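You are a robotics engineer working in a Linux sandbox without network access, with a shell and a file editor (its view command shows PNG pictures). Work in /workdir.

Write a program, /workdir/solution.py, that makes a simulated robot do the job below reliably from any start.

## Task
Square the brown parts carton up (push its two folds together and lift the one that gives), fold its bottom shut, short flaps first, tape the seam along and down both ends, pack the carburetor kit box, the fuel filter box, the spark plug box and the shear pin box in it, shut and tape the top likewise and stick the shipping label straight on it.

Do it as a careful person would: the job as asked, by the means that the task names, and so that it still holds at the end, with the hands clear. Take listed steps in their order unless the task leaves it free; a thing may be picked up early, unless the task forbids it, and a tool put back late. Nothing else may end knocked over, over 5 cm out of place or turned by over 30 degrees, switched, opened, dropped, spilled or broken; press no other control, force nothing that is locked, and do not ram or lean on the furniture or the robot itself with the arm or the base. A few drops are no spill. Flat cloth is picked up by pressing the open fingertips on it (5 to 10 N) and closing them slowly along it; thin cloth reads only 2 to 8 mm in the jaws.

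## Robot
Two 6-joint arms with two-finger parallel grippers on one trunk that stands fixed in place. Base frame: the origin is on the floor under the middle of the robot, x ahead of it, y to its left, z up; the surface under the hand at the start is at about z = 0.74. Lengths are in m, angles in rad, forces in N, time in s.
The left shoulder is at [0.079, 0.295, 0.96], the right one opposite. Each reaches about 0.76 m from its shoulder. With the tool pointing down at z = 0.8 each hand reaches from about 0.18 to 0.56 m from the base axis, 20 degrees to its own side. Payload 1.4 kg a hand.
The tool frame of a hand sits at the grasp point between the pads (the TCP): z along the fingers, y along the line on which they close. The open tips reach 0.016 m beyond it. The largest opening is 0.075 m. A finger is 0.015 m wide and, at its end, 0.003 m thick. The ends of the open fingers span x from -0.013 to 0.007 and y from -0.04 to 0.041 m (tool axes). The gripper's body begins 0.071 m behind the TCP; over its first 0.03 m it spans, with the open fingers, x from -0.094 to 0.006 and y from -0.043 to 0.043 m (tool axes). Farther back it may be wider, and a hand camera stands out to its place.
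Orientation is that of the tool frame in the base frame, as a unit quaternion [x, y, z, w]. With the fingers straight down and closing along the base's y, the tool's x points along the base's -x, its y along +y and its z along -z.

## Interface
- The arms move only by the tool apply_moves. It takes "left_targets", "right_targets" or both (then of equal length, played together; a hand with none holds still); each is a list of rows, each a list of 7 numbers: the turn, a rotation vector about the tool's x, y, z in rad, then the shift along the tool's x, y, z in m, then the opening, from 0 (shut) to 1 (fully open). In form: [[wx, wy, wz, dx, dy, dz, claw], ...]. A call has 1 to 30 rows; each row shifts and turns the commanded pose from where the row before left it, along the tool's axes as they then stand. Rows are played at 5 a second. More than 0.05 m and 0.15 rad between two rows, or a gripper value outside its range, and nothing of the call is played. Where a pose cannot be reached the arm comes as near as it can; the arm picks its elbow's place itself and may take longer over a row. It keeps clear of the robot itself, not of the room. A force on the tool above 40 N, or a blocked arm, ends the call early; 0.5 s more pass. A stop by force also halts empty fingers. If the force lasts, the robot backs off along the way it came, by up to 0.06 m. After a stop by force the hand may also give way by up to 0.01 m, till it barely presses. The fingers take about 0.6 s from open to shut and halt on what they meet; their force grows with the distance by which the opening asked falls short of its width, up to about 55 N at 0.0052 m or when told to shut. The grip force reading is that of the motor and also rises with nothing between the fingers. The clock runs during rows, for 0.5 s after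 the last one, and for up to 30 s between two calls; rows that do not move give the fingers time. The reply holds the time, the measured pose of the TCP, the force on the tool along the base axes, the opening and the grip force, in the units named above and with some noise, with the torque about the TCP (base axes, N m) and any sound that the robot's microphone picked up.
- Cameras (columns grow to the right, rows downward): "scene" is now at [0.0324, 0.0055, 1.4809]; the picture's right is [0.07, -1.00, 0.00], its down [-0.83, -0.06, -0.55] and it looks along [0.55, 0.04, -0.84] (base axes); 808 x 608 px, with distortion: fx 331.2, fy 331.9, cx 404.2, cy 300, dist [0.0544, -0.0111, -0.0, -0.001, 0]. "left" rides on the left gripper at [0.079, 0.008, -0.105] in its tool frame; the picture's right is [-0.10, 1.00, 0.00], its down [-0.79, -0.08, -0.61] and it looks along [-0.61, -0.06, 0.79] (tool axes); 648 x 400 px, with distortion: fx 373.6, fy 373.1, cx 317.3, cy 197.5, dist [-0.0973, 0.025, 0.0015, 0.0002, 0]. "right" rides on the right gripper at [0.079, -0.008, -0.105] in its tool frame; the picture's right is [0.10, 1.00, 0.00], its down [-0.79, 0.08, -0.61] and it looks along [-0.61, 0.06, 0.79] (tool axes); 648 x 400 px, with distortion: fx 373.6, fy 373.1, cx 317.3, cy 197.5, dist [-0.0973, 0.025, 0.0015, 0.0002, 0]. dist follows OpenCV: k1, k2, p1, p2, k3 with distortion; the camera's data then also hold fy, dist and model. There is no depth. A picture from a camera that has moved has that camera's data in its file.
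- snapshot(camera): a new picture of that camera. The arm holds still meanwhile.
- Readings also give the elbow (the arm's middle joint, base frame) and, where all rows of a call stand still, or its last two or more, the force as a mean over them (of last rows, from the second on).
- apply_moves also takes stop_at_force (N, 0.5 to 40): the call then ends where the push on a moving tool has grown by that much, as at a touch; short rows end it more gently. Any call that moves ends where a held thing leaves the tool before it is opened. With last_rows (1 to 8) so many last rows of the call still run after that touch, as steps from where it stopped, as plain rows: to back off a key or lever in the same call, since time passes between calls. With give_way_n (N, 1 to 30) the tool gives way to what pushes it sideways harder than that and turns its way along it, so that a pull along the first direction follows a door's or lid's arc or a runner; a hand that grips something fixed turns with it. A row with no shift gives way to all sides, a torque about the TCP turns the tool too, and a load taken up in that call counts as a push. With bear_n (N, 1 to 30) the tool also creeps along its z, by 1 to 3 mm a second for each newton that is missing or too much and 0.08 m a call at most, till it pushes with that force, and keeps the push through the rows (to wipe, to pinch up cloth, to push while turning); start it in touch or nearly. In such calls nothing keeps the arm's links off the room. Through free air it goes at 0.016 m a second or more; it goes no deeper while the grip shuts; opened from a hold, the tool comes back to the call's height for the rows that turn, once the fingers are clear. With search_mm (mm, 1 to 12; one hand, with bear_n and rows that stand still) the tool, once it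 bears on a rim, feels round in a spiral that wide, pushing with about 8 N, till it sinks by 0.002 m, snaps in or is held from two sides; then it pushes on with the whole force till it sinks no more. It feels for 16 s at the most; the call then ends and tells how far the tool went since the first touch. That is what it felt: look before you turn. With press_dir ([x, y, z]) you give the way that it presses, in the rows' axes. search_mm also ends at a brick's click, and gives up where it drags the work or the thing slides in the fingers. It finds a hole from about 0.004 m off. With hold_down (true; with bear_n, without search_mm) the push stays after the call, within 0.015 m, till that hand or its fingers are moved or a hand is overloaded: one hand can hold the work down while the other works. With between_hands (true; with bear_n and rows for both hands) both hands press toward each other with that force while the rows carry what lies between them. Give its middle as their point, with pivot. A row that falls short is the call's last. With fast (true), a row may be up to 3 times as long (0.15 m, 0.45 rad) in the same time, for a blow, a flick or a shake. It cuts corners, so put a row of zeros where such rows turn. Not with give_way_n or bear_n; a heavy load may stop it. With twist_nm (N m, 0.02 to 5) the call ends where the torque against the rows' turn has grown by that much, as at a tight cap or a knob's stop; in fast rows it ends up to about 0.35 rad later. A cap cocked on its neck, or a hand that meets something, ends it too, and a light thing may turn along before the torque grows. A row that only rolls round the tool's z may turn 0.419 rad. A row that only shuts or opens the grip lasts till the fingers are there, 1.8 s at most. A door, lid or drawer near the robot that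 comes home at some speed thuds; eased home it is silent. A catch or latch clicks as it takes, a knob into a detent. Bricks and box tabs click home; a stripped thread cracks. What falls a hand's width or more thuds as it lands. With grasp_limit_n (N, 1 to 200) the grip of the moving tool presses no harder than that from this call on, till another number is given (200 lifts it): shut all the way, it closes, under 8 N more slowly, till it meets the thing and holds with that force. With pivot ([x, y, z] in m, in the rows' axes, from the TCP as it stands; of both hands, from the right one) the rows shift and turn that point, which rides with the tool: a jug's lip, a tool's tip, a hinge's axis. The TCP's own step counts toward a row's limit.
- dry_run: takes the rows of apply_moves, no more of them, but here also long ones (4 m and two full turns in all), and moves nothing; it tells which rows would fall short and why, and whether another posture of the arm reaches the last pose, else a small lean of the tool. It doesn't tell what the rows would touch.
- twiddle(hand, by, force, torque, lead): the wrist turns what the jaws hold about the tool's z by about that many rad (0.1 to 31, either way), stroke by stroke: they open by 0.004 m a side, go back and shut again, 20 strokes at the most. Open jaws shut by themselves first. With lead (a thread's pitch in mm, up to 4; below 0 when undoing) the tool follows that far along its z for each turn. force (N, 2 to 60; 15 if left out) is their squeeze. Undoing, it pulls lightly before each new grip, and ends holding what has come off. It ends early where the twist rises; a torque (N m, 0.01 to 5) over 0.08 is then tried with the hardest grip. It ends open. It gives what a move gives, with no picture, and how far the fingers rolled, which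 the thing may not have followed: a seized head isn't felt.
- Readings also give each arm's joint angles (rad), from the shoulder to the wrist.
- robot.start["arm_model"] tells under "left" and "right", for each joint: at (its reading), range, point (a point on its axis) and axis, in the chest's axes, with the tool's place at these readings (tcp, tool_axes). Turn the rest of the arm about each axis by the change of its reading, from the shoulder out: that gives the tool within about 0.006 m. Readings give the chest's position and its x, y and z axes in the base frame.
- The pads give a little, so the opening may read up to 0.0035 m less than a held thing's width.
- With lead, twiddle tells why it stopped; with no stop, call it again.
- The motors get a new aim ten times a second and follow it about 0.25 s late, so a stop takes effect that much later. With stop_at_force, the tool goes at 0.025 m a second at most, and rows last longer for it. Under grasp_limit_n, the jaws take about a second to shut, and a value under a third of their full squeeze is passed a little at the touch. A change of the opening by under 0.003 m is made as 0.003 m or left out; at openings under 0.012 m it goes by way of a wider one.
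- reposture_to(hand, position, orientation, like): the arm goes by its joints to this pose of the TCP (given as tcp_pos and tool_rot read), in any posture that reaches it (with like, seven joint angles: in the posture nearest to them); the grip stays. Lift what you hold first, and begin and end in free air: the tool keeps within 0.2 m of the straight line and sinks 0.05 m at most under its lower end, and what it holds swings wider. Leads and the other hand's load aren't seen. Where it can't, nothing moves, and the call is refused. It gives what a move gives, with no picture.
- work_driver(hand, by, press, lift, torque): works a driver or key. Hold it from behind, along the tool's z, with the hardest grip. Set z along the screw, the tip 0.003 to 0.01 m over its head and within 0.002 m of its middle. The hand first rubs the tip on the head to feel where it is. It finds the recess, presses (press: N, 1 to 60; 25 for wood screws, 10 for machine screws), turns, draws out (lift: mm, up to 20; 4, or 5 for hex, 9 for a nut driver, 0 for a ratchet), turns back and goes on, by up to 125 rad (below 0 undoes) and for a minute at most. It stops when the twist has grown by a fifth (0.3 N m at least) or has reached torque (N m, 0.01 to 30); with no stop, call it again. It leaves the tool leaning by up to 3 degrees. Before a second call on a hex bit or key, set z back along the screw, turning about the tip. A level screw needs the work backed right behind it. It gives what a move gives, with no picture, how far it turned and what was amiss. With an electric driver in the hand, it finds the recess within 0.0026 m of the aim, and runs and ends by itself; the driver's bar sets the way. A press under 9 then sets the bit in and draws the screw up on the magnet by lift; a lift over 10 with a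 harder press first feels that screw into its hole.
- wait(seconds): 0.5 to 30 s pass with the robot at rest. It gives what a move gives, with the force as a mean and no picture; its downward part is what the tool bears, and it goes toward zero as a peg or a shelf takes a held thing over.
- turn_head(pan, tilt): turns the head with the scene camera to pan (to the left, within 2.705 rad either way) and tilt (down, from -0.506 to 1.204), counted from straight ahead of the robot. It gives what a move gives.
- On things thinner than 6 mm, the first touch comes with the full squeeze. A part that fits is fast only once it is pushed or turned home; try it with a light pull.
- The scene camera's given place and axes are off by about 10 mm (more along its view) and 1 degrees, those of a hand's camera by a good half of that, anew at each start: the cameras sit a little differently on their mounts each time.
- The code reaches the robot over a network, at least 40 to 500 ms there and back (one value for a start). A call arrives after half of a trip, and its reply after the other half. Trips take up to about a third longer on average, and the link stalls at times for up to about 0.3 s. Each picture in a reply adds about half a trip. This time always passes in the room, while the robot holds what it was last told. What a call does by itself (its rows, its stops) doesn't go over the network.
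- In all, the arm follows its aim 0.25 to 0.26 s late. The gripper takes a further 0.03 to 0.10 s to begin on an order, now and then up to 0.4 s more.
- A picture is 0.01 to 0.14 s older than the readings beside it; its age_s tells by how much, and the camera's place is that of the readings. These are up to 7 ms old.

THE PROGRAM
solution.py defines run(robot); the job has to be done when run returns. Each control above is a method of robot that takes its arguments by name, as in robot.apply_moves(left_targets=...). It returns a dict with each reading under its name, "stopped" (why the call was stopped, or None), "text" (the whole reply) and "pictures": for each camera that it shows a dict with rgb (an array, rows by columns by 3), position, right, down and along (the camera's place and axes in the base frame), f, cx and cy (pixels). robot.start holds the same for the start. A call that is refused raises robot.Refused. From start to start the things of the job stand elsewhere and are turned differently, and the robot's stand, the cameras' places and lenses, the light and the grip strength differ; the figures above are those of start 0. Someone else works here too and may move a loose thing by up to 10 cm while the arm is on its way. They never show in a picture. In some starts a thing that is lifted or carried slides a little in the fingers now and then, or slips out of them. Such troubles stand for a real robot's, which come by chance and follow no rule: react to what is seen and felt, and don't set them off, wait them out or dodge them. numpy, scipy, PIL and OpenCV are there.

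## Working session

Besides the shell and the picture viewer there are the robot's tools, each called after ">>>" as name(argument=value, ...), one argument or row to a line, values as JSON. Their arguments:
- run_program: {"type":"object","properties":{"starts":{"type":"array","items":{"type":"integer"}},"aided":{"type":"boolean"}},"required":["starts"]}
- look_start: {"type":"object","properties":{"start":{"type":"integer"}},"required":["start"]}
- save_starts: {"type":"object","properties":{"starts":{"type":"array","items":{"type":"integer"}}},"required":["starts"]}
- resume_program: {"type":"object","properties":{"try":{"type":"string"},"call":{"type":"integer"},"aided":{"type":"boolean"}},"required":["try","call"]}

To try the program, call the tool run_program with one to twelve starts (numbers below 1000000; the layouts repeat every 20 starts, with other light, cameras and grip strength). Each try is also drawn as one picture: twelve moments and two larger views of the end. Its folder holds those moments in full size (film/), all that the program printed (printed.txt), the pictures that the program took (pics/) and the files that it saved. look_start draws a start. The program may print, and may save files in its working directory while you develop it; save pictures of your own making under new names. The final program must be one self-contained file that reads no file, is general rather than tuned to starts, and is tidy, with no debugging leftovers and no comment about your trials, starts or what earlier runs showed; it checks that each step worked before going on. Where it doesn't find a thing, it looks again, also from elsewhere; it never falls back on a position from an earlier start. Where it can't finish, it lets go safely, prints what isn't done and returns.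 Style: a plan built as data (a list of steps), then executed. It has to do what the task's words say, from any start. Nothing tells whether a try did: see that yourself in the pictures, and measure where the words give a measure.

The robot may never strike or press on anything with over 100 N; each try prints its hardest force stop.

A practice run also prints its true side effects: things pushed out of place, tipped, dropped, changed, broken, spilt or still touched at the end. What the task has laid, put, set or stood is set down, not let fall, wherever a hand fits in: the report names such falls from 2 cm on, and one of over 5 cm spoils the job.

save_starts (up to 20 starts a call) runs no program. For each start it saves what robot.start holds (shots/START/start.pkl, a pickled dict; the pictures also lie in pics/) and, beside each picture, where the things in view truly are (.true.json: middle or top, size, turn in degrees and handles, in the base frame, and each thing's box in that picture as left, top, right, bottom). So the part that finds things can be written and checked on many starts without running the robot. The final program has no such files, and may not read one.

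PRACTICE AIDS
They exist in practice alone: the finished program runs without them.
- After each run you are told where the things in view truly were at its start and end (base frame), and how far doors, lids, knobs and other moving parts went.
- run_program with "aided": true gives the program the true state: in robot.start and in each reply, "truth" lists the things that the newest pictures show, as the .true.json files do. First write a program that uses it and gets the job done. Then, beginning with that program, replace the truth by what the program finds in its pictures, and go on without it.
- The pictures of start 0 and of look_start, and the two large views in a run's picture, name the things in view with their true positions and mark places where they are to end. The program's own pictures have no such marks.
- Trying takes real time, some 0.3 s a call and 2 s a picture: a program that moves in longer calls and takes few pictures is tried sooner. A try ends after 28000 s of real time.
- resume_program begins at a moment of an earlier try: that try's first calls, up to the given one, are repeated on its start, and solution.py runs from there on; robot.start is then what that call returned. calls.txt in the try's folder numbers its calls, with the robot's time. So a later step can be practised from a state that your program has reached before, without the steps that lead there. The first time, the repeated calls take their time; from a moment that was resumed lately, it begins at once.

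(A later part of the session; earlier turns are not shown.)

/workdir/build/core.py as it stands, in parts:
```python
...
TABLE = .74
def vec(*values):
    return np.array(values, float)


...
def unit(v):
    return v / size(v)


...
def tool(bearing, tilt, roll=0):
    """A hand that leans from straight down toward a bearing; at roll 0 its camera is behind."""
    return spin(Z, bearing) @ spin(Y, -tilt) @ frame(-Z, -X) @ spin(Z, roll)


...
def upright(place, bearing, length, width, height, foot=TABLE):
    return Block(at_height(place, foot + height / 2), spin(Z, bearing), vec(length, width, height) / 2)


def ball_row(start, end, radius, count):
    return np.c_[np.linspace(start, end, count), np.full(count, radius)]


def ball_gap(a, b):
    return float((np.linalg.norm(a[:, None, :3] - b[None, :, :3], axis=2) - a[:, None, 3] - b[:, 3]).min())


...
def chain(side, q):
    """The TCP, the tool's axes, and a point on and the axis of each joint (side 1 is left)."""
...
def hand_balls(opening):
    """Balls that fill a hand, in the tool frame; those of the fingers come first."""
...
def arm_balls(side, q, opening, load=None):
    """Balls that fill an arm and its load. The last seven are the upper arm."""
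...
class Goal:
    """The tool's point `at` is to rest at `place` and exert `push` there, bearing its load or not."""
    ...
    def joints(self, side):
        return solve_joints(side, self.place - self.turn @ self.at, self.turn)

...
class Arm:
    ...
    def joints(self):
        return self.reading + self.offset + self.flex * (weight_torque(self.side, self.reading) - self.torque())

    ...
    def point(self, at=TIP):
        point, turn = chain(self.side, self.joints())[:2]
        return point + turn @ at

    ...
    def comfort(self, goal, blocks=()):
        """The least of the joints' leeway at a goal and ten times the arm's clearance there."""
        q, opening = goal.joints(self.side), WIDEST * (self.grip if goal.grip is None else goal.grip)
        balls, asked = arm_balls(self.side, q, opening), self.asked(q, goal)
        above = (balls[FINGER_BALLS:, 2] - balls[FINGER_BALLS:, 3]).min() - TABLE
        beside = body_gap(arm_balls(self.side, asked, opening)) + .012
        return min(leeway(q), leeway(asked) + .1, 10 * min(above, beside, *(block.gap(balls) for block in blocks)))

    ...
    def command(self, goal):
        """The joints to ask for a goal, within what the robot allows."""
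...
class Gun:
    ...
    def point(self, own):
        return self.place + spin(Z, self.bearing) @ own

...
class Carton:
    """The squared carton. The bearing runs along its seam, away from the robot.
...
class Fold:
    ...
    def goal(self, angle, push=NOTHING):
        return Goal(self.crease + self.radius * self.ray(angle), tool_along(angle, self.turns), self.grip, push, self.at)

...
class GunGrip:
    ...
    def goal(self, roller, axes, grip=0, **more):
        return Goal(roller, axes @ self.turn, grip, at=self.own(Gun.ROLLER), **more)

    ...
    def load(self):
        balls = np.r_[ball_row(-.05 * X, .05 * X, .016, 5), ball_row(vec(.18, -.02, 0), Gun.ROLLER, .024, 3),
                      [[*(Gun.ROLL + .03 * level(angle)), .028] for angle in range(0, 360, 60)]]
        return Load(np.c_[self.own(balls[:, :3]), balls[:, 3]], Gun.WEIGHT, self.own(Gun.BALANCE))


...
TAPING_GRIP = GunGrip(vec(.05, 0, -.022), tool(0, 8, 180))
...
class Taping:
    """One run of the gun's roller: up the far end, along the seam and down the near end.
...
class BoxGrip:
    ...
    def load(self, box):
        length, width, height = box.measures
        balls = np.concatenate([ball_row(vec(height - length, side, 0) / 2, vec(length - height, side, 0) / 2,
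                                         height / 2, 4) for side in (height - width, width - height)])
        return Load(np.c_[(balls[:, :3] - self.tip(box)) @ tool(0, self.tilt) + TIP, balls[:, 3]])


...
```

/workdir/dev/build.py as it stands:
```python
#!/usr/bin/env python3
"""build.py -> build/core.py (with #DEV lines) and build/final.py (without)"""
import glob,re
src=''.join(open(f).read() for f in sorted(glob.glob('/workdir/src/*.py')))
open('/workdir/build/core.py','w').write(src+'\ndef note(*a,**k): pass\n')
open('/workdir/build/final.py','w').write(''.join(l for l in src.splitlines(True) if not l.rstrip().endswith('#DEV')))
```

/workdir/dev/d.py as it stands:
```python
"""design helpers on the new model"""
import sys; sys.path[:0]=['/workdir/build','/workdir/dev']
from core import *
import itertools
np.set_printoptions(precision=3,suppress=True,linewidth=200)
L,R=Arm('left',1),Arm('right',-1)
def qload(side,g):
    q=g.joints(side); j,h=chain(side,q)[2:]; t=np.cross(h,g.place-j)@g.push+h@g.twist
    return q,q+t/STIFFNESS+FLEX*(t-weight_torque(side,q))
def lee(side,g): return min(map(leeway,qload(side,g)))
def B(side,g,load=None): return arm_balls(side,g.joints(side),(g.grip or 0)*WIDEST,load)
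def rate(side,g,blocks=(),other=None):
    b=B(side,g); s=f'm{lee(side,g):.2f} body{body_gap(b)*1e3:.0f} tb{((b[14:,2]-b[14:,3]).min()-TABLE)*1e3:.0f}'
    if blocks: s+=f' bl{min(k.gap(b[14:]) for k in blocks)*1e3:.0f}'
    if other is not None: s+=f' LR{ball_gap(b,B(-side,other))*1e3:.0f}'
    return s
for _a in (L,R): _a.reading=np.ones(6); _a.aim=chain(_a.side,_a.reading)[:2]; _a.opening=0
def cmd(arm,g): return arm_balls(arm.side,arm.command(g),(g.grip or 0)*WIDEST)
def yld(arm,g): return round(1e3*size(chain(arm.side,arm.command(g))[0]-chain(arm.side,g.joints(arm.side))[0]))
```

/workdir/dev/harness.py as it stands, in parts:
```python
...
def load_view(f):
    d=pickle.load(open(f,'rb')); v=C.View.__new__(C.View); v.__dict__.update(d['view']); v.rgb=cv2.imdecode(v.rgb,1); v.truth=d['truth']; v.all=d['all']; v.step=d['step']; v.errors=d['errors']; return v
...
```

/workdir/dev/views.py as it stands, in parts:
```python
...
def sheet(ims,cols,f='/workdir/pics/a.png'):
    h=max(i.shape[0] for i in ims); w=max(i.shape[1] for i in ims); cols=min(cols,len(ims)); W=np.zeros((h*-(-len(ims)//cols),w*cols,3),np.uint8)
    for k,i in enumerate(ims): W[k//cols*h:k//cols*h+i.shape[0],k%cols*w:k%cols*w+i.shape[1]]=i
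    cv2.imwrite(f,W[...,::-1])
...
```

```bash
cd /workdir && cat > /tmp/g1.py <<'E'
from d import *
import harness as H
for f in ('runs/086_start7/v355_scene.pkl','runs/088_start7/v307_scene.pkl'):
    v=H.load_view('/workdir/'+f); b=v.robot; nh=len(hand_balls(0)); nl=nh+21
    print(f,len(b),nh)
    Lb,Rb=b[:nl],b[nl:]
    print('L elbow..',Lb[-15:-7][[0,-1]],Lb[-7])
    print('R load',Rb[nh:nh+14])
    d=np.linalg.norm(Lb[:,None,:3]-Rb[None,:,:3],axis=2)-Lb[:,None,3]-Rb[:,3]
    for k in np.argsort(d.ravel())[:5]: print(np.unravel_index(k,d.shape),round(d.ravel()[k]*1e3))
    print(v.all['red tape gun'])
E
dev/py /tmp/g1.py; grep -n "^#30[4-9]" runs/088_start7/log.txt | cut -c1-150; cmp runs/086_start7/core_used.py runs/088_start7/core_used.py; diff runs/086_start7/core_used.py runs/088_start7/core_used.py | grep -n -i brace
```

```text
runs/086_start7/v355_scene.pkl 102 23
L elbow.. [[0.307 0.22  1.218 0.036]
 [0.068 0.297 1.279 0.036]] [0.067 0.298 1.224 0.042]
R load [[ 0.2    0.076  1.178  0.016]
 [ 0.214  0.068  1.158  0.016]
 [ 0.227  0.06   1.139  0.016]
 [ 0.241  0.052  1.119  0.016]
 [ 0.254  0.044  1.1    0.016]
 [ 0.311  0.011  0.986  0.024]
 [ 0.321  0.006  0.962  0.024]
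 [ 0.33  -0.     0.938  0.024]
 [ 0.326  0.001  1.033  0.028]
 [ 0.336 -0.004  1.061  0.028]
 [ 0.319  0.005  1.085  0.028]
 [ 0.294  0.02   1.08   0.028]
 [ 0.285  0.026  1.052  0.028]
 [ 0.301  0.017  1.029  0.028]]
(np.int64(12), np.int64(33)) 116
(np.int64(16), np.int64(34)) 117
(np.int64(12), np.int64(32)) 117
(np.int64(14), np.int64(33)) 118
(np.int64(16), np.int64(35)) 118
{'name': 'red tape gun', 'centre': [0.299, 0.024, 1.077], 'size': [0.307, 0.125, 0.058], 'yaw': -31.0, 'tilt': 90, 'foot_top_z': [0.918, 1.235], 'handles': [[0.236, 0.062, 1.138]]}
runs/088_start7/v307_scene.pkl 102 23
L elbow.. [[0.437 0.038 1.169 0.036]
 [0.227 0.184 1.2   0.036]] [0.231 0.181 1.145 0.042]
R load [[ 0.186  0.064  1.177  0.016]
 [ 0.2    0.057  1.158  0.016]
 [ 0.214  0.05   1.138  0.016]
 [ 0.228  0.044  1.119  0.016]
 [ 0.243  0.037  1.099  0.016]
 [ 0.302  0.01   0.985  0.024]
 [ 0.312  0.005  0.962  0.024]
 [ 0.323  0.     0.938  0.024]
 [ 0.318  0.001  1.033  0.028]
 [ 0.328 -0.004  1.061  0.028]
 [ 0.311  0.004  1.084  0.028]
 [ 0.284  0.017  1.08   0.028]
 [ 0.275  0.022  1.052  0.028]
 [ 0.292  0.014  1.028  0.028]]
(np.int64(22), np.int64(31)) 43
(np.int64(22), np.int64(28)) 50
(np.int64(22), np.int64(36)) 52
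(np.int64(22), np.int64(32)) 54
(np.int64(21), np.int64(31)) 55
{'name': 'red tape gun', 'centre': [0.287, 0.02, 1.077], 'size': [0.307, 0.125, 0.058], 'yaw': -26.0, 'tilt': 91, 'foot_top_z': [0.918, 1.235], 'handles': [[0.222, 0.052, 1.138]]}
154:#304 look scene | bbf90 btf2 fbf90 lbf90 lw87
155:#305 L 461,-38,960 e0,1,8 o0   | bbf90 btf2 fbf90 lbf90 lw87
156:#306 L 461,-38,923 e15,-17,40 o0   | bbf90 btf2 fbf90 lbf90 lw87
157:#307 look scene | bbf90 btf2 fbf90 lbf90 lw87
158:#308 L 461,-38,923 e15,-17,40 o0 R 227,69,1084 e1,1,14 o22   | bbf90 btf2 fbf90 lbf90 lw87
160:#309 L 461,-38,923 e15,-17,40 o0 R 221,70,1082 e2,-2,10 o22   | bbf90 btf2 fbf90 lbf90 lw87
runs/086_start7/core_used.py runs/088_start7/core_used.py differ: byte 66984, line 1417
```

```bash
cd /workdir && python3 dev/build.py && cat solution.py && grep -n "ck10\|ck09" runs/086_start7/marks.txt | cut -c1-60; sed -n 315,322p runs/086_start7/calls.txt | cut -c1-100
```

```text
import sys; sys.path.insert(0,'/workdir/dev'); import harness
def run(robot): harness.run(robot,stop=11,strict=True)
11:ck09_294.pkl 514.5 0.2569 0.4941 1.0444 0.258 -0.5012 1.0
12:ck10_319.pkl 561.3 0.2567 0.4951 1.0457 0.4991 -0.4747 0.
13:ck09_384.pkl 675.2 0.2548 0.4939 1.0428 0.2577 -0.5041 1.
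14:ck10_393.pkl 688.6 0.2547 0.4937 1.0427 0.4949 -0.4765 0.
315 555.1 s apply_moves
316 556.4 s apply_moves
317 558.1 s apply_moves
318 560.0 s apply_moves
319 561.3 s wait
320 565.4 s apply_moves
321 569.0 s apply_moves
322 570.3 s apply_moves
```

>>> resume_program(
  try="086_start7",
  call=319,
  aided=true,
)

```text
start 7: the program ran to its end; ended at 658 s after 59 calls; force stops 0; side effects: parcel gun is still touched; picture: runs/089_start7/film.png
truly, at the start (base frame, m): brown parts carton middle [0.458, -0.125, 0.742], turned -104.0 degrees; carburetor kit box middle [0.542, 0.147, 0.757], turned -168.0 degrees; brown parts carton inside top [0.413, -0.114, 0.818], turned -104.0 degrees; fuel filter box middle [0.665, -0.044, 0.761], turned -176.0 degrees; spark plug box middle [0.385, 0.133, 0.753], turned -159.0 degrees; shear pin box middle [0.52, 0.288, 0.755], turned 14.0 degrees; shipping label middle [0.706, -0.412, 0.815], turned -69.0 degrees; brown parts carton back bottom flap middle [0.334, -0.248, 0.751], turned to 0.0 degrees (shut 90.0, open 0.0); brown parts carton front bottom flap middle [0.37, -0.103, 0.742], turned to 0.0 degrees (shut 90.0, open 0.0); brown parts carton left bottom flap middle [0.381, -0.075, 0.748], turned to 0.0 degrees (shut 90.0, open 0.0); brown parts carton back wall middle [0.422, -0.27, 0.751], turned to 178.0 degrees (shut 90.0, open 0.0); brown parts carton left wall middle [0.466, -0.096, 0.748], turned to 2.0 degrees (shut 90.0, open 0.0); brown parts carton back top flap middle [0.511, -0.293, 0.751], turned to 0.0 degrees (shut 90.0, open 0.0); brown parts carton front top flap middle [0.547, -0.147, 0.742], turned to 0.0 degrees (shut 90.0, open 0.0); brown parts carton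 left top flap middle [0.551, -0.117, 0.748], turned to 0.0 degrees (shut 90.0, open 0.0)
truly, at the end (base frame, m): carburetor kit box middle [0.427, 0.389, 0.757], turned -149.0 degrees; shear pin box middle [0.52, 0.288, 0.755], turned 14.0 degrees; red tape gun middle [0.28, 0.046, 1.128], turned -25.0 degrees
truly, parts that move: brown parts carton back bottom flap turns from 90 (shut) to 0 (open) degrees: 0 at the start, -22.1 to 90.3 on the way, 90.3 at the end; brown parts carton front bottom flap turns from 90 (shut) to 0 (open) degrees: 0 at the start, 0 to 90.3 on the way, 90.3 at the end; brown parts carton left bottom flap turns from 90 (shut) to 0 (open) degrees: 0 at the start, 0 to 90.1 on the way, 90 at the end; brown parts carton back wall turns from 90 (shut) to 0 (open) degrees: 178 at the start, 90.6 to 178 on the way, 92.6 at the end; brown parts carton left wall turns from 90 (shut) to 0 (open) degrees: 2 at the start, 2 to 89.4 on the way, 87.4 at the end; brown parts carton back top flap turns from 90 (shut) to 0 (open) degrees: 0 at the start, -0.6 to 9.2 on the way, 1.6 at the end; brown parts carton front top flap turns from 90 (shut) to 0 (open) degrees: 0 at the start, -6.8 to 3.3 on the way, -0.8 at the end; brown parts carton left top flap turns from 90 (shut) to 0 (open) degrees: 0 at the start, -0.1 to 0 on the way, -0.1 at the end
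```

```bash
cd /workdir && grep -A14 "look scene" runs/089_start7/log.txt | grep -v roller| sed -n 30,60p | cut -c1-170; ls runs/089_start7/v*
```

```text
#364 L 463,-34,924 e12,-8,40 o0 R 223,99,1075 e-2,-1,-17 o22   | bbf90 fbf90 lbf90 lw87
#365 L 463,-34,924 e12,-8,40 o0 R 218,102,1056 e-3,0,-28 o22   | bbf90 fbf90 lbf90 lw87
--
#376 look scene | bbf90 btf2 fbf90
FAIL 10 RuntimeError('stop at trouble')
  @ trouble:119 < carry_out:2505 < run:146
#377 look scene | bbf90 btf2 fbf90
#378 turn_head   | bbf90 btf2 fbf90
END FAIL 10 RuntimeError('stop at trouble') t 658 real 148
runs/089_start7/v328_scene.pkl
runs/089_start7/v346_scene.pkl
runs/089_start7/v355_scene.pkl
runs/089_start7/v358_scene.pkl
runs/089_start7/v376_scene.pkl
runs/089_start7/v377_scene.pkl
```

```bash
cd /workdir && sed -n '/^#35[3-9]/,/^TROUBLE/p' runs/089_start7/log.txt | cut -c1-150 | head -60; cat > /tmp/g2.py <<'E'
from d import *
import harness as H, views as V
ims=[]
for f in ('runs/089_start7/v355_scene.pkl','runs/089_start7/v358_scene.pkl'):
    v=H.load_view('/workdir/'+f); b=v.robot; nh=len(hand_balls(0)); nl=nh+21
    Lb,Rb=b[:nl],b[nl:]
    d=np.linalg.norm(Lb[:,None,:3]-Rb[None,:,:3],axis=2)-Lb[:,None,3]-Rb[:,3]
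    for k in np.argsort(d.ravel())[:3]: print(np.unravel_index(k,d.shape),round(d.ravel()[k]*1e3))
    print(Lb[nh:nh+7])
    ims.append(cv2.resize(v.rgb[60:480,150:600],None,fx=1.6,fy=1.6))
V.sheet(ims,2)
E
dev/py /tmp/g2.py
```

```text
#353 R 314,36,1116 e6,1,30 o22  heard: rip | bbf90 fbf90 lbf90 rbf90
    roller [-72,1,15] [-68,0,13] [-4,0]
#354 R 266,64,1101 e5,-1,24 o22  heard: rip, rip | bbf90 fbf90 lbf90 rbf90
    roller [-92,0,15] [-88,0,13] [-4,0]
#355 look scene | bbf90 fbf90 lbf90 lw87
#356 L 466,-38,964 e1,7,9 o0  the left forearm leant on something, up to 7 N / heard: rip | bbf90 fbf90 lbf90 lw87
#357 L 463,-34,924 e12,-8,40 o0  the left forearm leant on something, up to 8 N | bbf90 fbf90 lbf90 lw87
#358 look scene | bbf90 fbf90 lbf90 lw87
#359 L 462,-34,925 e12,-8,40 o0 R 242,77,1084 e3,-2,11 o22  the left forearm leant on something, up to 6 N / heard: rip | bbf90 fbf90 lbf90 lw87
    roller [-95,-5,14] [-90,1,12] [0,0]
#360 L 462,-34,924 e12,-8,40 o0 R 241,79,1082 e4,-5,8 o22   | bbf90 fbf90 lbf90 lw87
    roller [-95,-5,13] [-91,2,13] [3,0]
#361 L 462,-34,924 e12,-8,40 o0 R 239,85,1082 e3,-5,7 o22   | bbf90 fbf90 lbf90 lw87
    roller [-100,-2,14] [-96,5,13] [4,0]
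#362 L 463,-34,924 e12,-8,40 o0 R 235,88,1081 e3,-5,0 o22   | bbf90 fbf90 lbf90 lw87
    roller [-104,-1,13] [-101,4,12] [5,0]
#363 L 463,-34,924 e12,-8,40 o0 R 231,92,1081 e2,-5,-7 o22   | bbf90 fbf90 lbf90 lw87
    roller [-110,0,13] [-105,7,13] [5,0]
#364 L 463,-34,924 e12,-8,40 o0 R 223,99,1075 e-2,-1,-17 o22   | bbf90 fbf90 lbf90 lw87
    roller [-126,1,2] [-122,9,2] [5,0]
#365 L 463,-34,924 e12,-8,40 o0 R 218,102,1056 e-3,0,-28 o22   | bbf90 fbf90 lbf90 lw87
    roller [-129,5,-15] [-124,13,-13] [1,-1]
#366 L 462,-35,924 e24,-14,42 o0 R 219,100,1054 e-17,14,-24 o22   | bbf90 fbf90 lbf90 lw87
    roller [-129,5,-18] [-124,13,-17] [-2,-1]
#367 L 462,-37,924 e40,-25,43 o0 R 218,97,1052 e-30,30,-18 o22  heard: rip | bbf90 fbf90 lbf90 lw87
    roller [-128,1,-20] [-125,10,-17] [-3,0]
#368 L 462,-37,924 e40,-25,43 o0 R 218,95,1047 e-29,28,-11 o22   | bbf90 fbf90 lbf90 lw87
    roller [-128,1,-26] [-125,10,-23] [-4,-2]
#369 L 462,-37,924 e40,-25,43 o0 R 218,93,1035 e-30,27,-9 o22   | bbf90 fbf90 lbf90 lw87
    roller [-127,1,-38] [-123,9,-35] [-4,-5]
#370 L 462,-37,924 e40,-25,43 o0 R 218,93,1022 e-29,27,-9 o22   | bbf90 fbf90 lbf90 lw87
    roller [-127,1,-51] [-123,9,-49] [-5,-5]
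#371 L 462,-39,925 e32,-22,43 o0 R 234,81,1030 e-25,18,-23 o22  heard: snap | bbf90 fbf90 lbf90 lw87
    roller [-123,-3,-54] [-123,7,-54] [-3,-5]
#372 L 463,-39,925 e12,-12,40 o0 R 236,81,1044 e-4,-3,-43 o22   | bbf90 fbf90 lbf90 lw87
    roller [-152,-5,-54] [-156,5,-55] [1,0]
#373 L 492,11,993 e-3,0,6 o0   | bbf90 fbf90 lbf90 lw87
#374 L 257,498,1030 e-3,-1,0 o75   | bbf90 fbf90 lbf90 lw87
#375 R 255,78,1161 e-2,5,-47 o22   | bbf90 fbf90 lbf90 lw87
    roller [-158,3,56] [-162,14,56] [-1,2]
  print: Trying to tape the bottom: the tape does not run in one piece down the near end.
TROUBLE 10 Trouble('the tape does not run in one piece down the near end')
(np.int64(16), np.int64(34)) 115
(np.int64(16), np.int64(35)) 116
(np.int64(14), np.int64(33)) 116
[[0.349 0.206 1.159 0.032]
 [0.37  0.199 1.176 0.032]
 [0.391 0.192 1.193 0.032]
 [0.306 0.22  1.217 0.032]
 [0.343 0.208 1.2   0.032]
 [0.379 0.196 1.183 0.032]
 [0.306 0.22  1.217 0.036]]
(np.int64(22), np.int64(31)) 51
(np.int64(35), np.int64(23)) 54
(np.int64(22), np.int64(36)) 55
[[ 0.468  0.021  1.104  0.032]
 [ 0.489  0.006  1.114  0.032]
 [ 0.51  -0.008  1.125  0.032]
 [ 0.445  0.037  1.172  0.032]
 [ 0.472  0.018  1.145  0.032]
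 [ 0.499 -0.     1.119  0.032]
 [ 0.445  0.037  1.172  0.036]]
```

View /workdir/pics/a.png

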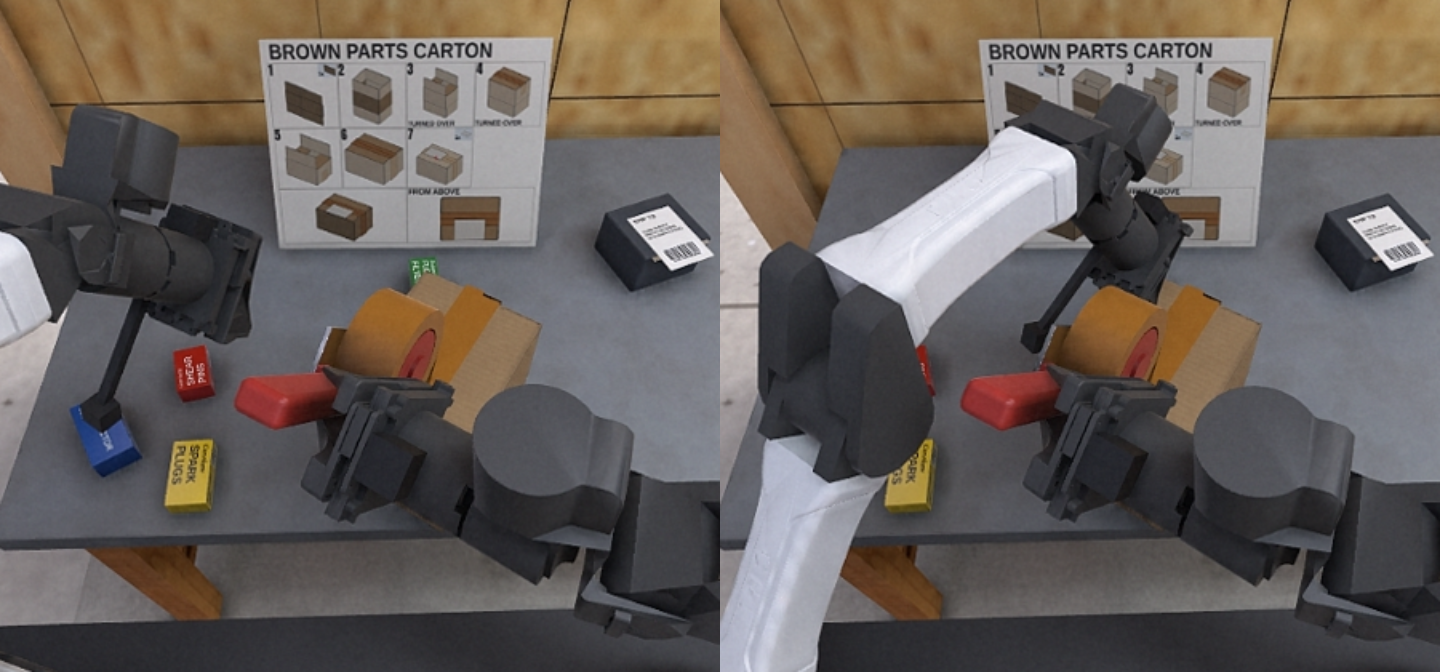

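```bash
cd /workdir && cat > /tmp/g3.py <<'E'
from d import *
nh=len(hand_balls(0))
def gaps(c,goal,p):
    class J: body=B; carton=c
    run=Taping(J); R.load=TAPING_GRIP.load(); R.opening=.022
    g=run.goal(*p); r=arm_balls(-1,g.joints(-1),.022,R.load); l=B(1,goal)
    ld=r[nh:nh+14]
    return 'handle-fore %d handle-upper %d cam-gun %d'%tuple(1e3*ball_gap(a,b) for a,b in ((l[-15:-7],ld[:5]),(l[-7:],ld[:5]),(l[nh-3:nh],ld))),'wrist-gun %d'%(1e3*ball_gap(l[nh:nh+6],ld)), 'handle end',ld[0,:3]
old=lambda c:Goal(c.point(.06,0,0),tool(-95,57),1)
new=lambda c:Goal(c.point(.045,.022,0),tool(c.bearing-42,29,-30),0)
C=lambda x,y,b,q:Carton(vec(x,y,TABLE),b,np.full(4,90.),q)
for n,c,f,p in (('089 yes',C(.415,-.047,-31,0),new,(-.09,.013,40)),('089 no',C(.415,-.047,-31,0),new,(-.095,.013,48)),
  ('081_8 yes',C(.43,-.016,-42,2),old,(-.125,-.018,48)),('081_8 no?',C(.43,-.016,-42,2),old,(-.095,.013,48)),
  ('079_2 yes',C(.412,-.033,-35,0),old,(-.09,.013,40)),('079_2 no',C(.412,-.033,-35,0),old,(-.1,.013,48)),
  ('081_17 yes',C(.411,-.009,-34,0),old,(-.09,.013,40)),('usual no',C(.41,-.04,-33,0),old,(-.09,.013,40)),
  ('new top',C(.41,-.04,-33,2),new,(-.095,.013,48)),('new top',C(.41,-.04,-33,2),new,(-.125,-.018,48)),('new top',C(.41,.02,-27,2),new,(-.125,-.018,48)),('new top',C(.41,-.02,-42,2),new,(-.125,-.018,48))):
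    print(n,*gaps(c,f(c),p))
E
dev/py /tmp/g3.py
```

```text
089 yes handle-fore 51 handle-upper 51 cam-gun 40 wrist-gun 83 handle end [0.2   0.074 1.164]
089 no handle-fore 61 handle-upper 46 cam-gun 44 wrist-gun 100 handle end [0.169 0.092 1.14 ]
081_8 yes handle-fore 117 handle-upper 5 cam-gun 121 wrist-gun 108 handle end [0.193 0.188 1.036]
081_8 no? handle-fore 78 handle-upper 8 cam-gun 104 wrist-gun 76 handle end [0.215 0.168 1.067]
079_2 yes handle-fore 54 handle-upper 46 cam-gun 113 wrist-gun 79 handle end [0.206 0.102 1.164]
079_2 no handle-fore 71 handle-upper 39 cam-gun 120 wrist-gun 93 handle end [0.173 0.126 1.14 ]
081_17 yes handle-fore 51 handle-upper 38 cam-gun 115 wrist-gun 82 handle end [0.203 0.123 1.164]
usual no handle-fore 66 handle-upper 59 cam-gun 117 wrist-gun 84 handle end [0.2   0.088 1.164]
new top handle-fore 103 handle-upper 44 cam-gun 44 wrist-gun 100 handle end [0.169 0.108 1.067]
new top handle-fore 135 handle-upper 46 cam-gun 55 wrist-gun 136 handle end [0.144 0.124 1.036]
new top handle-fore 164 handle-upper 42 cam-gun 55 wrist-gun 136 handle end [0.128 0.156 1.036]
new top handle-fore 114 handle-upper -8 cam-gun 55 wrist-gun 136 handle end [0.173 0.184 1.036]
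```

```bash
cd /workdir && cat >> /tmp/g3.py <<'E'
print()
def g2(c,goal,p):
    class J: body=B; carton=c
    run=Taping(J); R.load=TAPING_GRIP.load(); R.opening=.022
    g=run.goal(*p); r=arm_balls(-1,g.joints(-1),.022,R.load); ld=r[nh:nh+14].copy()
    ld[0,:3]+=unit(ld[0,:3]-ld[1,:3])*.005
    j=chain(1,goal.joints(1))[2]
    return round(1e3*ball_gap(ball_row(j[2],j[3],0,30),ld)),round(1e3*ball_gap(ball_row(j[2],j[1],0,30),ld))
for n,c,f,p in (('089 yes',C(.415,-.047,-31,0),new,(-.09,.013,40)),('089 no',C(.415,-.047,-31,0),new,(-.095,.013,48)),
  ('081_8 yes',C(.43,-.016,-42,2),old,(-.125,-.018,48)),('081_8 no?',C(.43,-.016,-42,2),old,(-.095,.013,48)),
  ('079_2 yes',C(.412,-.033,-35,0),old,(-.09,.013,40)),('079_2 no',C(.412,-.033,-35,0),old,(-.1,.013,48)),
  ('081_17 yes',C(.411,-.009,-34,0),old,(-.09,.013,40)),('usual no',C(.41,-.04,-33,0),old,(-.09,.013,40)),('088 no',C(.41,-.04,-26,0),new,(-.09,.013,40))):
    print(n,g2(c,f(c),p))
for q in (0,2):
  for b in (-26,-33,-40):
    c=C(.41,-.04,b,q); print(q,b,[g2(c,new(c),p) for p in ((-.09,.013,40),(-.095,.013,48),(-.125,-.018,48),(-.125,-.053,48),(-.125,-.053,24))])
E
dev/py /tmp/g3.py | tail -16; cat src/68_turn.py
```

```text
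089 yes (85, 93)
089 no (88, 88)
081_8 yes (102, 41)
081_8 no? (69, 45)
079_2 yes (82, 88)
079_2 no (80, 78)
081_17 yes (75, 79)
usual no (95, 101)
088 no (105, 113)
0 -26 [(105, 113), (110, 113), (126, 118), (139, 120), (103, 120)]
0 -33 [(76, 82), (78, 77), (91, 79), (107, 80), (75, 88)]
0 -40 [(48, 56), (46, 46), (59, 43), (76, 41), (50, 60)]
2 -26 [(115, 119), (130, 121), (158, 126), (181, 137), (120, 140)]
2 -33 [(83, 84), (99, 84), (128, 86), (153, 98), (94, 110)]
2 -40 [(50, 49), (68, 45), (101, 46), (127, 62), (67, 79)]
# ---------------------------------------------------------------------------------------------
# Carrying the carton between both hands
# ---------------------------------------------------------------------------------------------

def palm(arm, place, bearing, pitch, out=0., squeeze=0., lift=0.):
    """An open hand with the outer face of a finger flat on a long wall of a carton at this place.

    To stand farther `out`, it closes its fingers, which spares it room on its other side.
    """
    outward, closed = level(bearing + 90) * arm.side, max(0, out - .012)
    return Goal(place + outward * (Carton.WIDTH / 2 + Carton.BOARD + out - closed),
                tool(bearing, pitch) @ spin(X, 18 * arm.side), 1 - 2 * closed / WIDEST,
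                Z * lift - outward * squeeze, vec(-.022, -arm.side * .052, -.02))


def carry(job, height, pitch, path, squeeze=7):
    """Squeeze the carton between both hands, take it through (place, bearing, pitch) and let go."""
    body, carton = job.body, job.carton
    start = at_height(carton.place, height), carton.bearing

    def hands(*poses, step=.012):
        body.move({arm: [palm(arm, *pose) for pose in poses] for arm in body.arms}, step=step, swing=.1)

    def palms():
        return np.array([arm.point(palm(arm, *start, 0).at) for arm in body.arms])

    for arm in body.arms:
        job.travel(arm, palm(arm, start[0] + Z * .02, start[1], min(pitch, 45), .045))
    hands((*start, pitch, .04), step=.025)
    hands((*start, pitch, .025), (*start, pitch, .012), (*start, pitch, .005), (*start, pitch, 0, squeeze))
    body.look()  #DEV
    offset = palms().mean(0) - start[0]
    for pose in path[:-1]:
        note('span', size(np.subtract(*palms())))  #DEV
        if not .135 < size(np.subtract(*palms())) < .185:
            raise Trouble('the carton is not between the hands')
        hands((*pose, 0, squeeze, .5))
    body.look()  #DEV
    place, bearing, pitch = path[-1]
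    carton.place, carton.bearing = at_height(place, TABLE), bearing
    place = place + at_height(place + offset - palms().mean(0), 0).clip(-.015, .015)
    note('lag', offset, place - path[-1][0])  #DEV
    hands((place + Z * .015, bearing, pitch, 0, squeeze, .5), (place - Z * .006, bearing, pitch, 0, squeeze))
    hands((place, bearing, pitch, .012), (place, bearing, pitch, .045))
    hands((place + Z * .02, bearing, max(pitch, 16), .045), step=.025)


def shift_carton(job, purpose):
    """Bring the carton to its pose for a purpose."""
    (place, bearing), carton = job.poses[purpose], job.see_carton()
    height = max(carton.middle[2] + .008, TABLE + .082)
    carry(job, height, 16, [(at_height(carton.place + (place - carton.place) * share, height + .018 * (share < 1)),
                             carton.bearing + (bearing - carton.bearing) * share, 16) for share in (0, .5, .99, 1)])
    job.park()
    job.see_carton()


def keep_in_place(job, purpose='working', distance=.025, angles=(-4, 8)):
    """Find the carton, and bring it back to its pose if it has strayed."""
    (place, bearing), carton = job.poses[purpose], job.see_carton()
    if size(carton.place - place) > distance or not angles[0] < carton.bearing - bearing < angles[1]:
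        shift_carton(job, purpose)
    return carton


def count_quarters(job):
    """See how far the carton has been tipped. Its outline hardly tells, but the tape on its upper face does."""
    carton = job.carton
    carton.quarters = 2
    middle, far = job.see_carton([0] * 4).shows_tape(job.view, (-.03, .075), TABLE + .183)
    carton.quarters, carton.flaps = (0, np.full(4, 90.)) if middle else (1 if far else 2, np.zeros(4))
    return carton.quarters


def quarter_turn(job, quarters):
    """Tip the carton a quarter turn away from the robot, in the air."""
    if count_quarters(job) >= quarters:
        return
    (place, bearing), carton = job.poses['turning'], keep_in_place(job, 'turning', .045, (-12, 12))
    low, high, end = ((.865, .925, .849), (.86, .90, .80))[carton.quarters]
    path = [(at_height(carton.place, (low + high) / 2), carton.bearing, 68)]
    path += [(at_height(place, high), bearing, pitch) for pitch in (56, 37, 19, 0)]
    carry(job, low, 68, path + [(at_height(place, end), bearing, -17)], 9)
    job.park()
    if count_quarters(job) < quarters:
        raise Trouble('the carton has swung back between the hands')
```

```bash
cd /workdir && cat > /tmp/br2.py <<'E'
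from d import *
nh=len(hand_balls(0)); R.load=TAPING_GRIP.load(); R.opening=.022
leaf=upright(vec(.77,0),0,.3,1.4,.4)
def guns(c):
    class J: body=B; carton=c
    run=Taping(J); out=[]
    for p in ((-.092,.013,46,0,6),(-run.WALL,-.018,48,7),(-run.WALL,-.053,48,7),(-run.WALL,-.053,24,5)):
        g=run.goal(*p); out.append((p[3],arm_balls(-1,g.joints(-1),.022,R.load),arm_balls(-1,R.command(g),.022)))
    return out
def gaps(c,G,goal):
    a=b=h=1
    l=B(1,goal)
    for f,r,rc in G:
        lg=replace(goal,push=goal.push-c.along*f*.7); ld=r[nh:nh+14]
        a=min(a,ball_gap(l[-15:-7],ld[:5])-.055); b=min(b,ball_gap(l[-7:],ld[:5])-.005)
        h=min(h,ball_gap(l[:-15],r),ball_gap(cmd(L,lg),rc))
    return a,b,h,L.comfort(replace(goal,push=goal.push-5*c.along),[leaf])
cs=[Carton(vec(.41,y,TABLE),b,np.full(4,90.),q) for q in (0,2) for y,b in ((-.04,-37),(-.04,-27),(.02,-30))]
Gs=[guns(c) for c in cs]
res=[]
for al,ac,b,t,r in itertools.product((.045,.065),(.022,),(-42,-60,-75,-90,-105),(29,),(-75,-60,-45,-30,-15,0,20)):
    v=np.array([gaps(c,G,Goal(c.point(al,ac,0),tool(c.bearing+b,t,r),0,-9*Z)) for c,G in zip(cs,Gs)])
    m=v.min(0); res.append((round(min(m[0],m[1],m[2]-.01,(m[3]-.03)/3)*1e3),al,b,r,(m[:3]*1e3).round(),m[3].round(2),(v[:,0]*1e3).round()))
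for x in sorted(res,key=lambda x:-x[0])[:10]: print(*x)
print(*[x for x in res if x[1:4]==(.045,-42,-30)][0])
E
dev/py /tmp/br2.py
```

```text
-18 0.045 -42 -60 [-18.  18.   0.] 0.32 [-18.  32.   8.  25.  56.  47.]
-18 0.065 -42 -75 [-18.  22.   7.] 0.05 [-18.  33.   6.  19.  58.  47.]
-19 0.045 -42 -75 [-13.  21.  -9.] 0.36 [-13.  37.  12.  29.  60.  50.]
-22 0.045 -42 20 [-22.   0.  37.] 0.41 [-22.   9.  -2.  15.  33.  31.]
-23 0.045 -42 -45 [-23.  15.  18.] 0.3 [-23.  26.   5.  22.  52.  45.]
-26 0.045 -42 0 [-26.   3.  39.] 0.36 [-26.  13.   1.  18.  39.  35.]
-27 0.045 -42 -30 [-27.  10.  34.] 0.3 [-27.  21.   3.  20.  48.  42.]
-28 0.045 -42 -15 [-28.   7.  37.] 0.32 [-28.  17.   2.  19.  43.  38.]
-30 0.045 -60 20 [-30.   5.  35.] 0.19 [-30.  15.   1.  19.  41.  37.]
-35 0.045 -60 0 [-35.   7.  12.] 0.06 [-35.  13.  -4.  14.  44.  40.]
-27 0.045 -42 -30 [-27.  10.  34.] 0.3 [-27.  21.   3.  20.  48.  42.]
```

```bash
cd /workdir && cat >> /tmp/br2.py <<'E'
print()
def rc(c):
    class J: body=B; carton=c
    run=Taping(J); W=run.WALL
    return [round(R.comfort(run.goal(*p)),2) for p in ((W+.035,.05,5),(W+.03,-.041,2),(W,-.045,2,-8),(W,.01,7,-4),(.07,.013,13,-1,7),(-.04,.013,18,-1,7),(-.065,.013,28,-1,7),(-.085,.013,40,-1,7),(-.095,.013,48,0,6),(-W,-.018,48,7),(-W,-.053,48,7),(-W,-.053,24,5),(-W-.03,-.045,30),(-W-.035,.06,22))]
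for q in (0,2):
  for x,y,b in ((.41,-.04,-33),(.41,-.04,-28),(.41,-.04,-23),(.41,-.04,-18),(.41,-.06,-28),(.41,.02,-27),(.41,.02,-22)):
    c=Carton(vec(x,y,TABLE),b,np.full(4,90.),q); g=gaps(c,guns(c),Goal(c.point(.045,.022,0),tool(c.bearing-42,29,-40),0,-9*Z))
    print(q,x,y,b,(np.array(g[:3])*1e3).round(),round(g[3],2),rc(c))
E
sed -i 's/^for al,ac,b,t,r in itertools.product((.045,.065),(.022,),(-42,-60,-75,-90,-105),(29,),(-75,-60,-45,-30,-15,0,20))/for al,ac,b,t,r in itertools.product((.045,),(.022,),(-42,-30,-15),(29,20),(-60,-45,-30))/' /tmp/br2.py; dev/py /tmp/br2.py; grep -h "^#.*look scene" runs/08[1-9]*/log.txt >/dev/null; for r in runs/081_start*/log.txt; do awk '/^== (10|24) /{f=1;print FILENAME,$2} f&&/\]y/{match($0,/C\[[^ ]*/); if(!p){printf "%s ",substr($0,RSTART,RLENGTH);p=1}; l=substr($0,RSTART,RLENGTH)} /^== (11|25|9|23) /{if(f)print l; f=0;p=0}' $r; done | paste - - | cut -c1-110 | head -30
```

```text
-18 0.045 -42 -60 [-18.  18.   0.] 0.32 [-18.  32.   8.  25.  56.  47.]
-18 0.045 -30 -30 [-18.   8.  10.] 0.44 [-18.  20.   6.  21.  44.  38.]
-20 0.045 -30 -45 [-14.  12. -10.] 0.45 [-14.  26.   9.  24.  49.  40.]
-23 0.045 -42 -45 [-23.  15.  18.] 0.3 [-23.  26.   5.  22.  52.  45.]
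-25 0.045 -15 -60 [ -6.  16. -15.] 0.59 [-6. 24.  7. 23. 42. 33.]
-27 0.045 -42 -30 [-27.  10.  34.] 0.3 [-27.  21.   3.  20.  48.  42.]
-29 0.045 -15 -60 [-29.   8.   1.] 0.25 [-29.  17.   2.  19.  45.  40.]
-31 0.045 -30 -60 [ -9.  16. -21.] 0.48 [-9. 30. 13. 27. 52. 42.]
-33 0.045 -30 -60 [-31.  12. -13.] -0.07 [-31.  16.  -4.  13.  46.  41.]
-36 0.045 -15 -30 [-16.   6. -26.] 0.54 [-16.  15.   1.  18.  37.  31.]
-27 0.045 -42 -30 [-27.  10.  34.] 0.3 [-27.  21.   3.  20.  48.  42.]

0 0.41 -0.04 -33 [-3. 33. 25.] 0.36 [0.65, 0.63, 0.61, 0.73, 0.91, 0.81, 0.74, 0.68, 0.65, 0.61, 0.53, 0.55, 0.6, 0.99]
0 0.41 -0.04 -28 [21. 58. 25.] 0.43 [0.58, 0.56, 0.53, 0.64, 0.8, 0.81, 0.71, 0.62, 0.57, 0.51, 0.42, 0.5, 0.52, 0.93]
0 0.41 -0.04 -23 [40. 82. 25.] 0.49 [0.5, 0.49, 0.45, 0.56, 0.69, 0.81, 0.69, 0.57, 0.5, 0.42, 0.33, 0.45, 0.45, 0.89]
0 0.41 -0.04 -18 [ 56. 107.  25.] 0.54 [0.43, 0.42, 0.37, 0.48, 0.59, 0.82, 0.67, 0.53, 0.44, 0.35, 0.24, 0.42, 0.39, 0.85]
0 0.41 -0.06 -28 [23. 66. 25.] 0.38 [0.53, 0.51, 0.48, 0.59, 0.74, 0.78, 0.67, 0.57, 0.52, 0.45, 0.36, 0.45, 0.46, 0.89]
0 0.41 0.02 -27 [16. 33. 25.] 0.52 [0.69, 0.68, 0.65, 0.77, 0.93, 0.93, 0.85, 0.78, 0.75, 0.7, 0.63, 0.66, 0.7, 1.07]
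0 0.41 0.02 -22 [33. 59. 25.] 0.57 [0.62, 0.6, 0.56, 0.68, 0.83, 0.92, 0.81, 0.71, 0.66, 0.6, 0.52, 0.6, 0.61, 1.01]
2 0.41 -0.04 -33 [34. 40. 25.] 0.65 [0.65, 0.63, 0.61, 0.73, 0.8, 0.57, 0.51, 0.47, 0.47, 0.47, 0.31, 0.38, 0.43, 0.71]
2 0.41 -0.04 -28 [48. 67. 25.] 0.71 [0.58, 0.56, 0.53, 0.64, 0.8, 0.56, 0.47, 0.4, 0.38, 0.35, 0.26, 0.31, 0.34, 0.65]
2 0.41 -0.04 -23 [61. 93. 25.] 0.76 [0.5, 0.49, 0.45, 0.56, 0.69, 0.57, 0.44, 0.34, 0.29, 0.25, 0.2, 0.25, 0.25, 0.6]
2 0.41 -0.04 -18 [ 75. 119.  25.] 0.8 [0.43, 0.42, 0.37, 0.48, 0.59, 0.58, 0.42, 0.28, 0.21, 0.15, 0.09, 0.21, 0.18, 0.56]
2 0.41 -0.06 -28 [48. 75. 25.] 0.67 [0.53, 0.51, 0.48, 0.59, 0.74, 0.53, 0.42, 0.34, 0.31, 0.28, 0.23, 0.25, 0.27, 0.6]
2 0.41 0.02 -27 [49. 40. 25.] 0.78 [0.69, 0.68, 0.65, 0.77, 0.93, 0.7, 0.63, 0.59, 0.58, 0.52, 0.35, 0.5, 0.54, 0.81]
2 0.41 0.02 -22 [60. 66. 25.] 0.83 [0.62, 0.6, 0.56, 0.68, 0.83, 0.69, 0.59, 0.51, 0.48, 0.45, 0.29, 0.44, 0.45, 0.74]
runs/081_start11/log.txt 10	C[399,-30,869]y147t90 C[412,-43,869]y149t90
runs/081_start11/log.txt 24	C[412,-61,795]y-28t90 C[430,-66,795]y-31t90
runs/081_start13/log.txt 10	C[411,-10,869]y146t90 C[435,-27,869]y148t90
runs/081_start13/log.txt 24	C[398,-20,795]y-33t90 C[411,-28,795]y-33t90
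runs/081_start16/log.txt 10	C[418,-38,869]y148t90 C[438,-52,869]y150t90
runs/081_start16/log.txt 24	C[433,-28,795]y-37t90 C[433,-28,795]y-37t90
runs/081_start17/log.txt 10	C[398,22,869]y149t90 C[398,24,869]y149t90
runs/081_start17/log.txt 10	C[402,8,869]y155t90 C[403,8,869]y155t90
runs/081_start17/log.txt 10	C[407,3,869]y156t90 C[409,5,869]y156t90
runs/081_start18/log.txt 10	
runs/081_start18/log.txt 24	C[399,-36,795]y-38t90 C[402,-36,795]y-40t90
runs/081_start18/log.txt 24	C[402,-36,795]y-40t90 C[400,-33,795]y-41t90
runs/081_start18/log.txt 24	C[400,-33,795]y-41t90 C[396,-27,795]y-44t90
runs/081_start19/log.txt 10	C[404,-22,869]y147t90 C[420,-40,869]y151t90
runs/081_start19/log.txt 24	C[412,-34,795]y-29t90 C[418,-36,795]y-29t90
runs/081_start4/log.txt 10	
runs/081_start8/log.txt 10	C[422,-30,869]y149t90 C[422,-31,869]y149t90
runs/081_start8/log.txt 10	C[428,-34,869]y148t90 C[427,-36,869]y148t90
runs/081_start8/log.txt 10	C[427,-38,869]y146t90 C[426,-38,869]y147t90
runs/081_start8/log.txt 24	C[430,-16,795]y-42t90 C[480,42,795]y-42t90
runs/081_start8/log.txt 24	C[430,-16,795]y-42t90 C[479,41,795]y-42t90
runs/081_start8/log.txt 24	C[430,-17,795]y-42t90 runs/081_start9/log.txt 10
	
```

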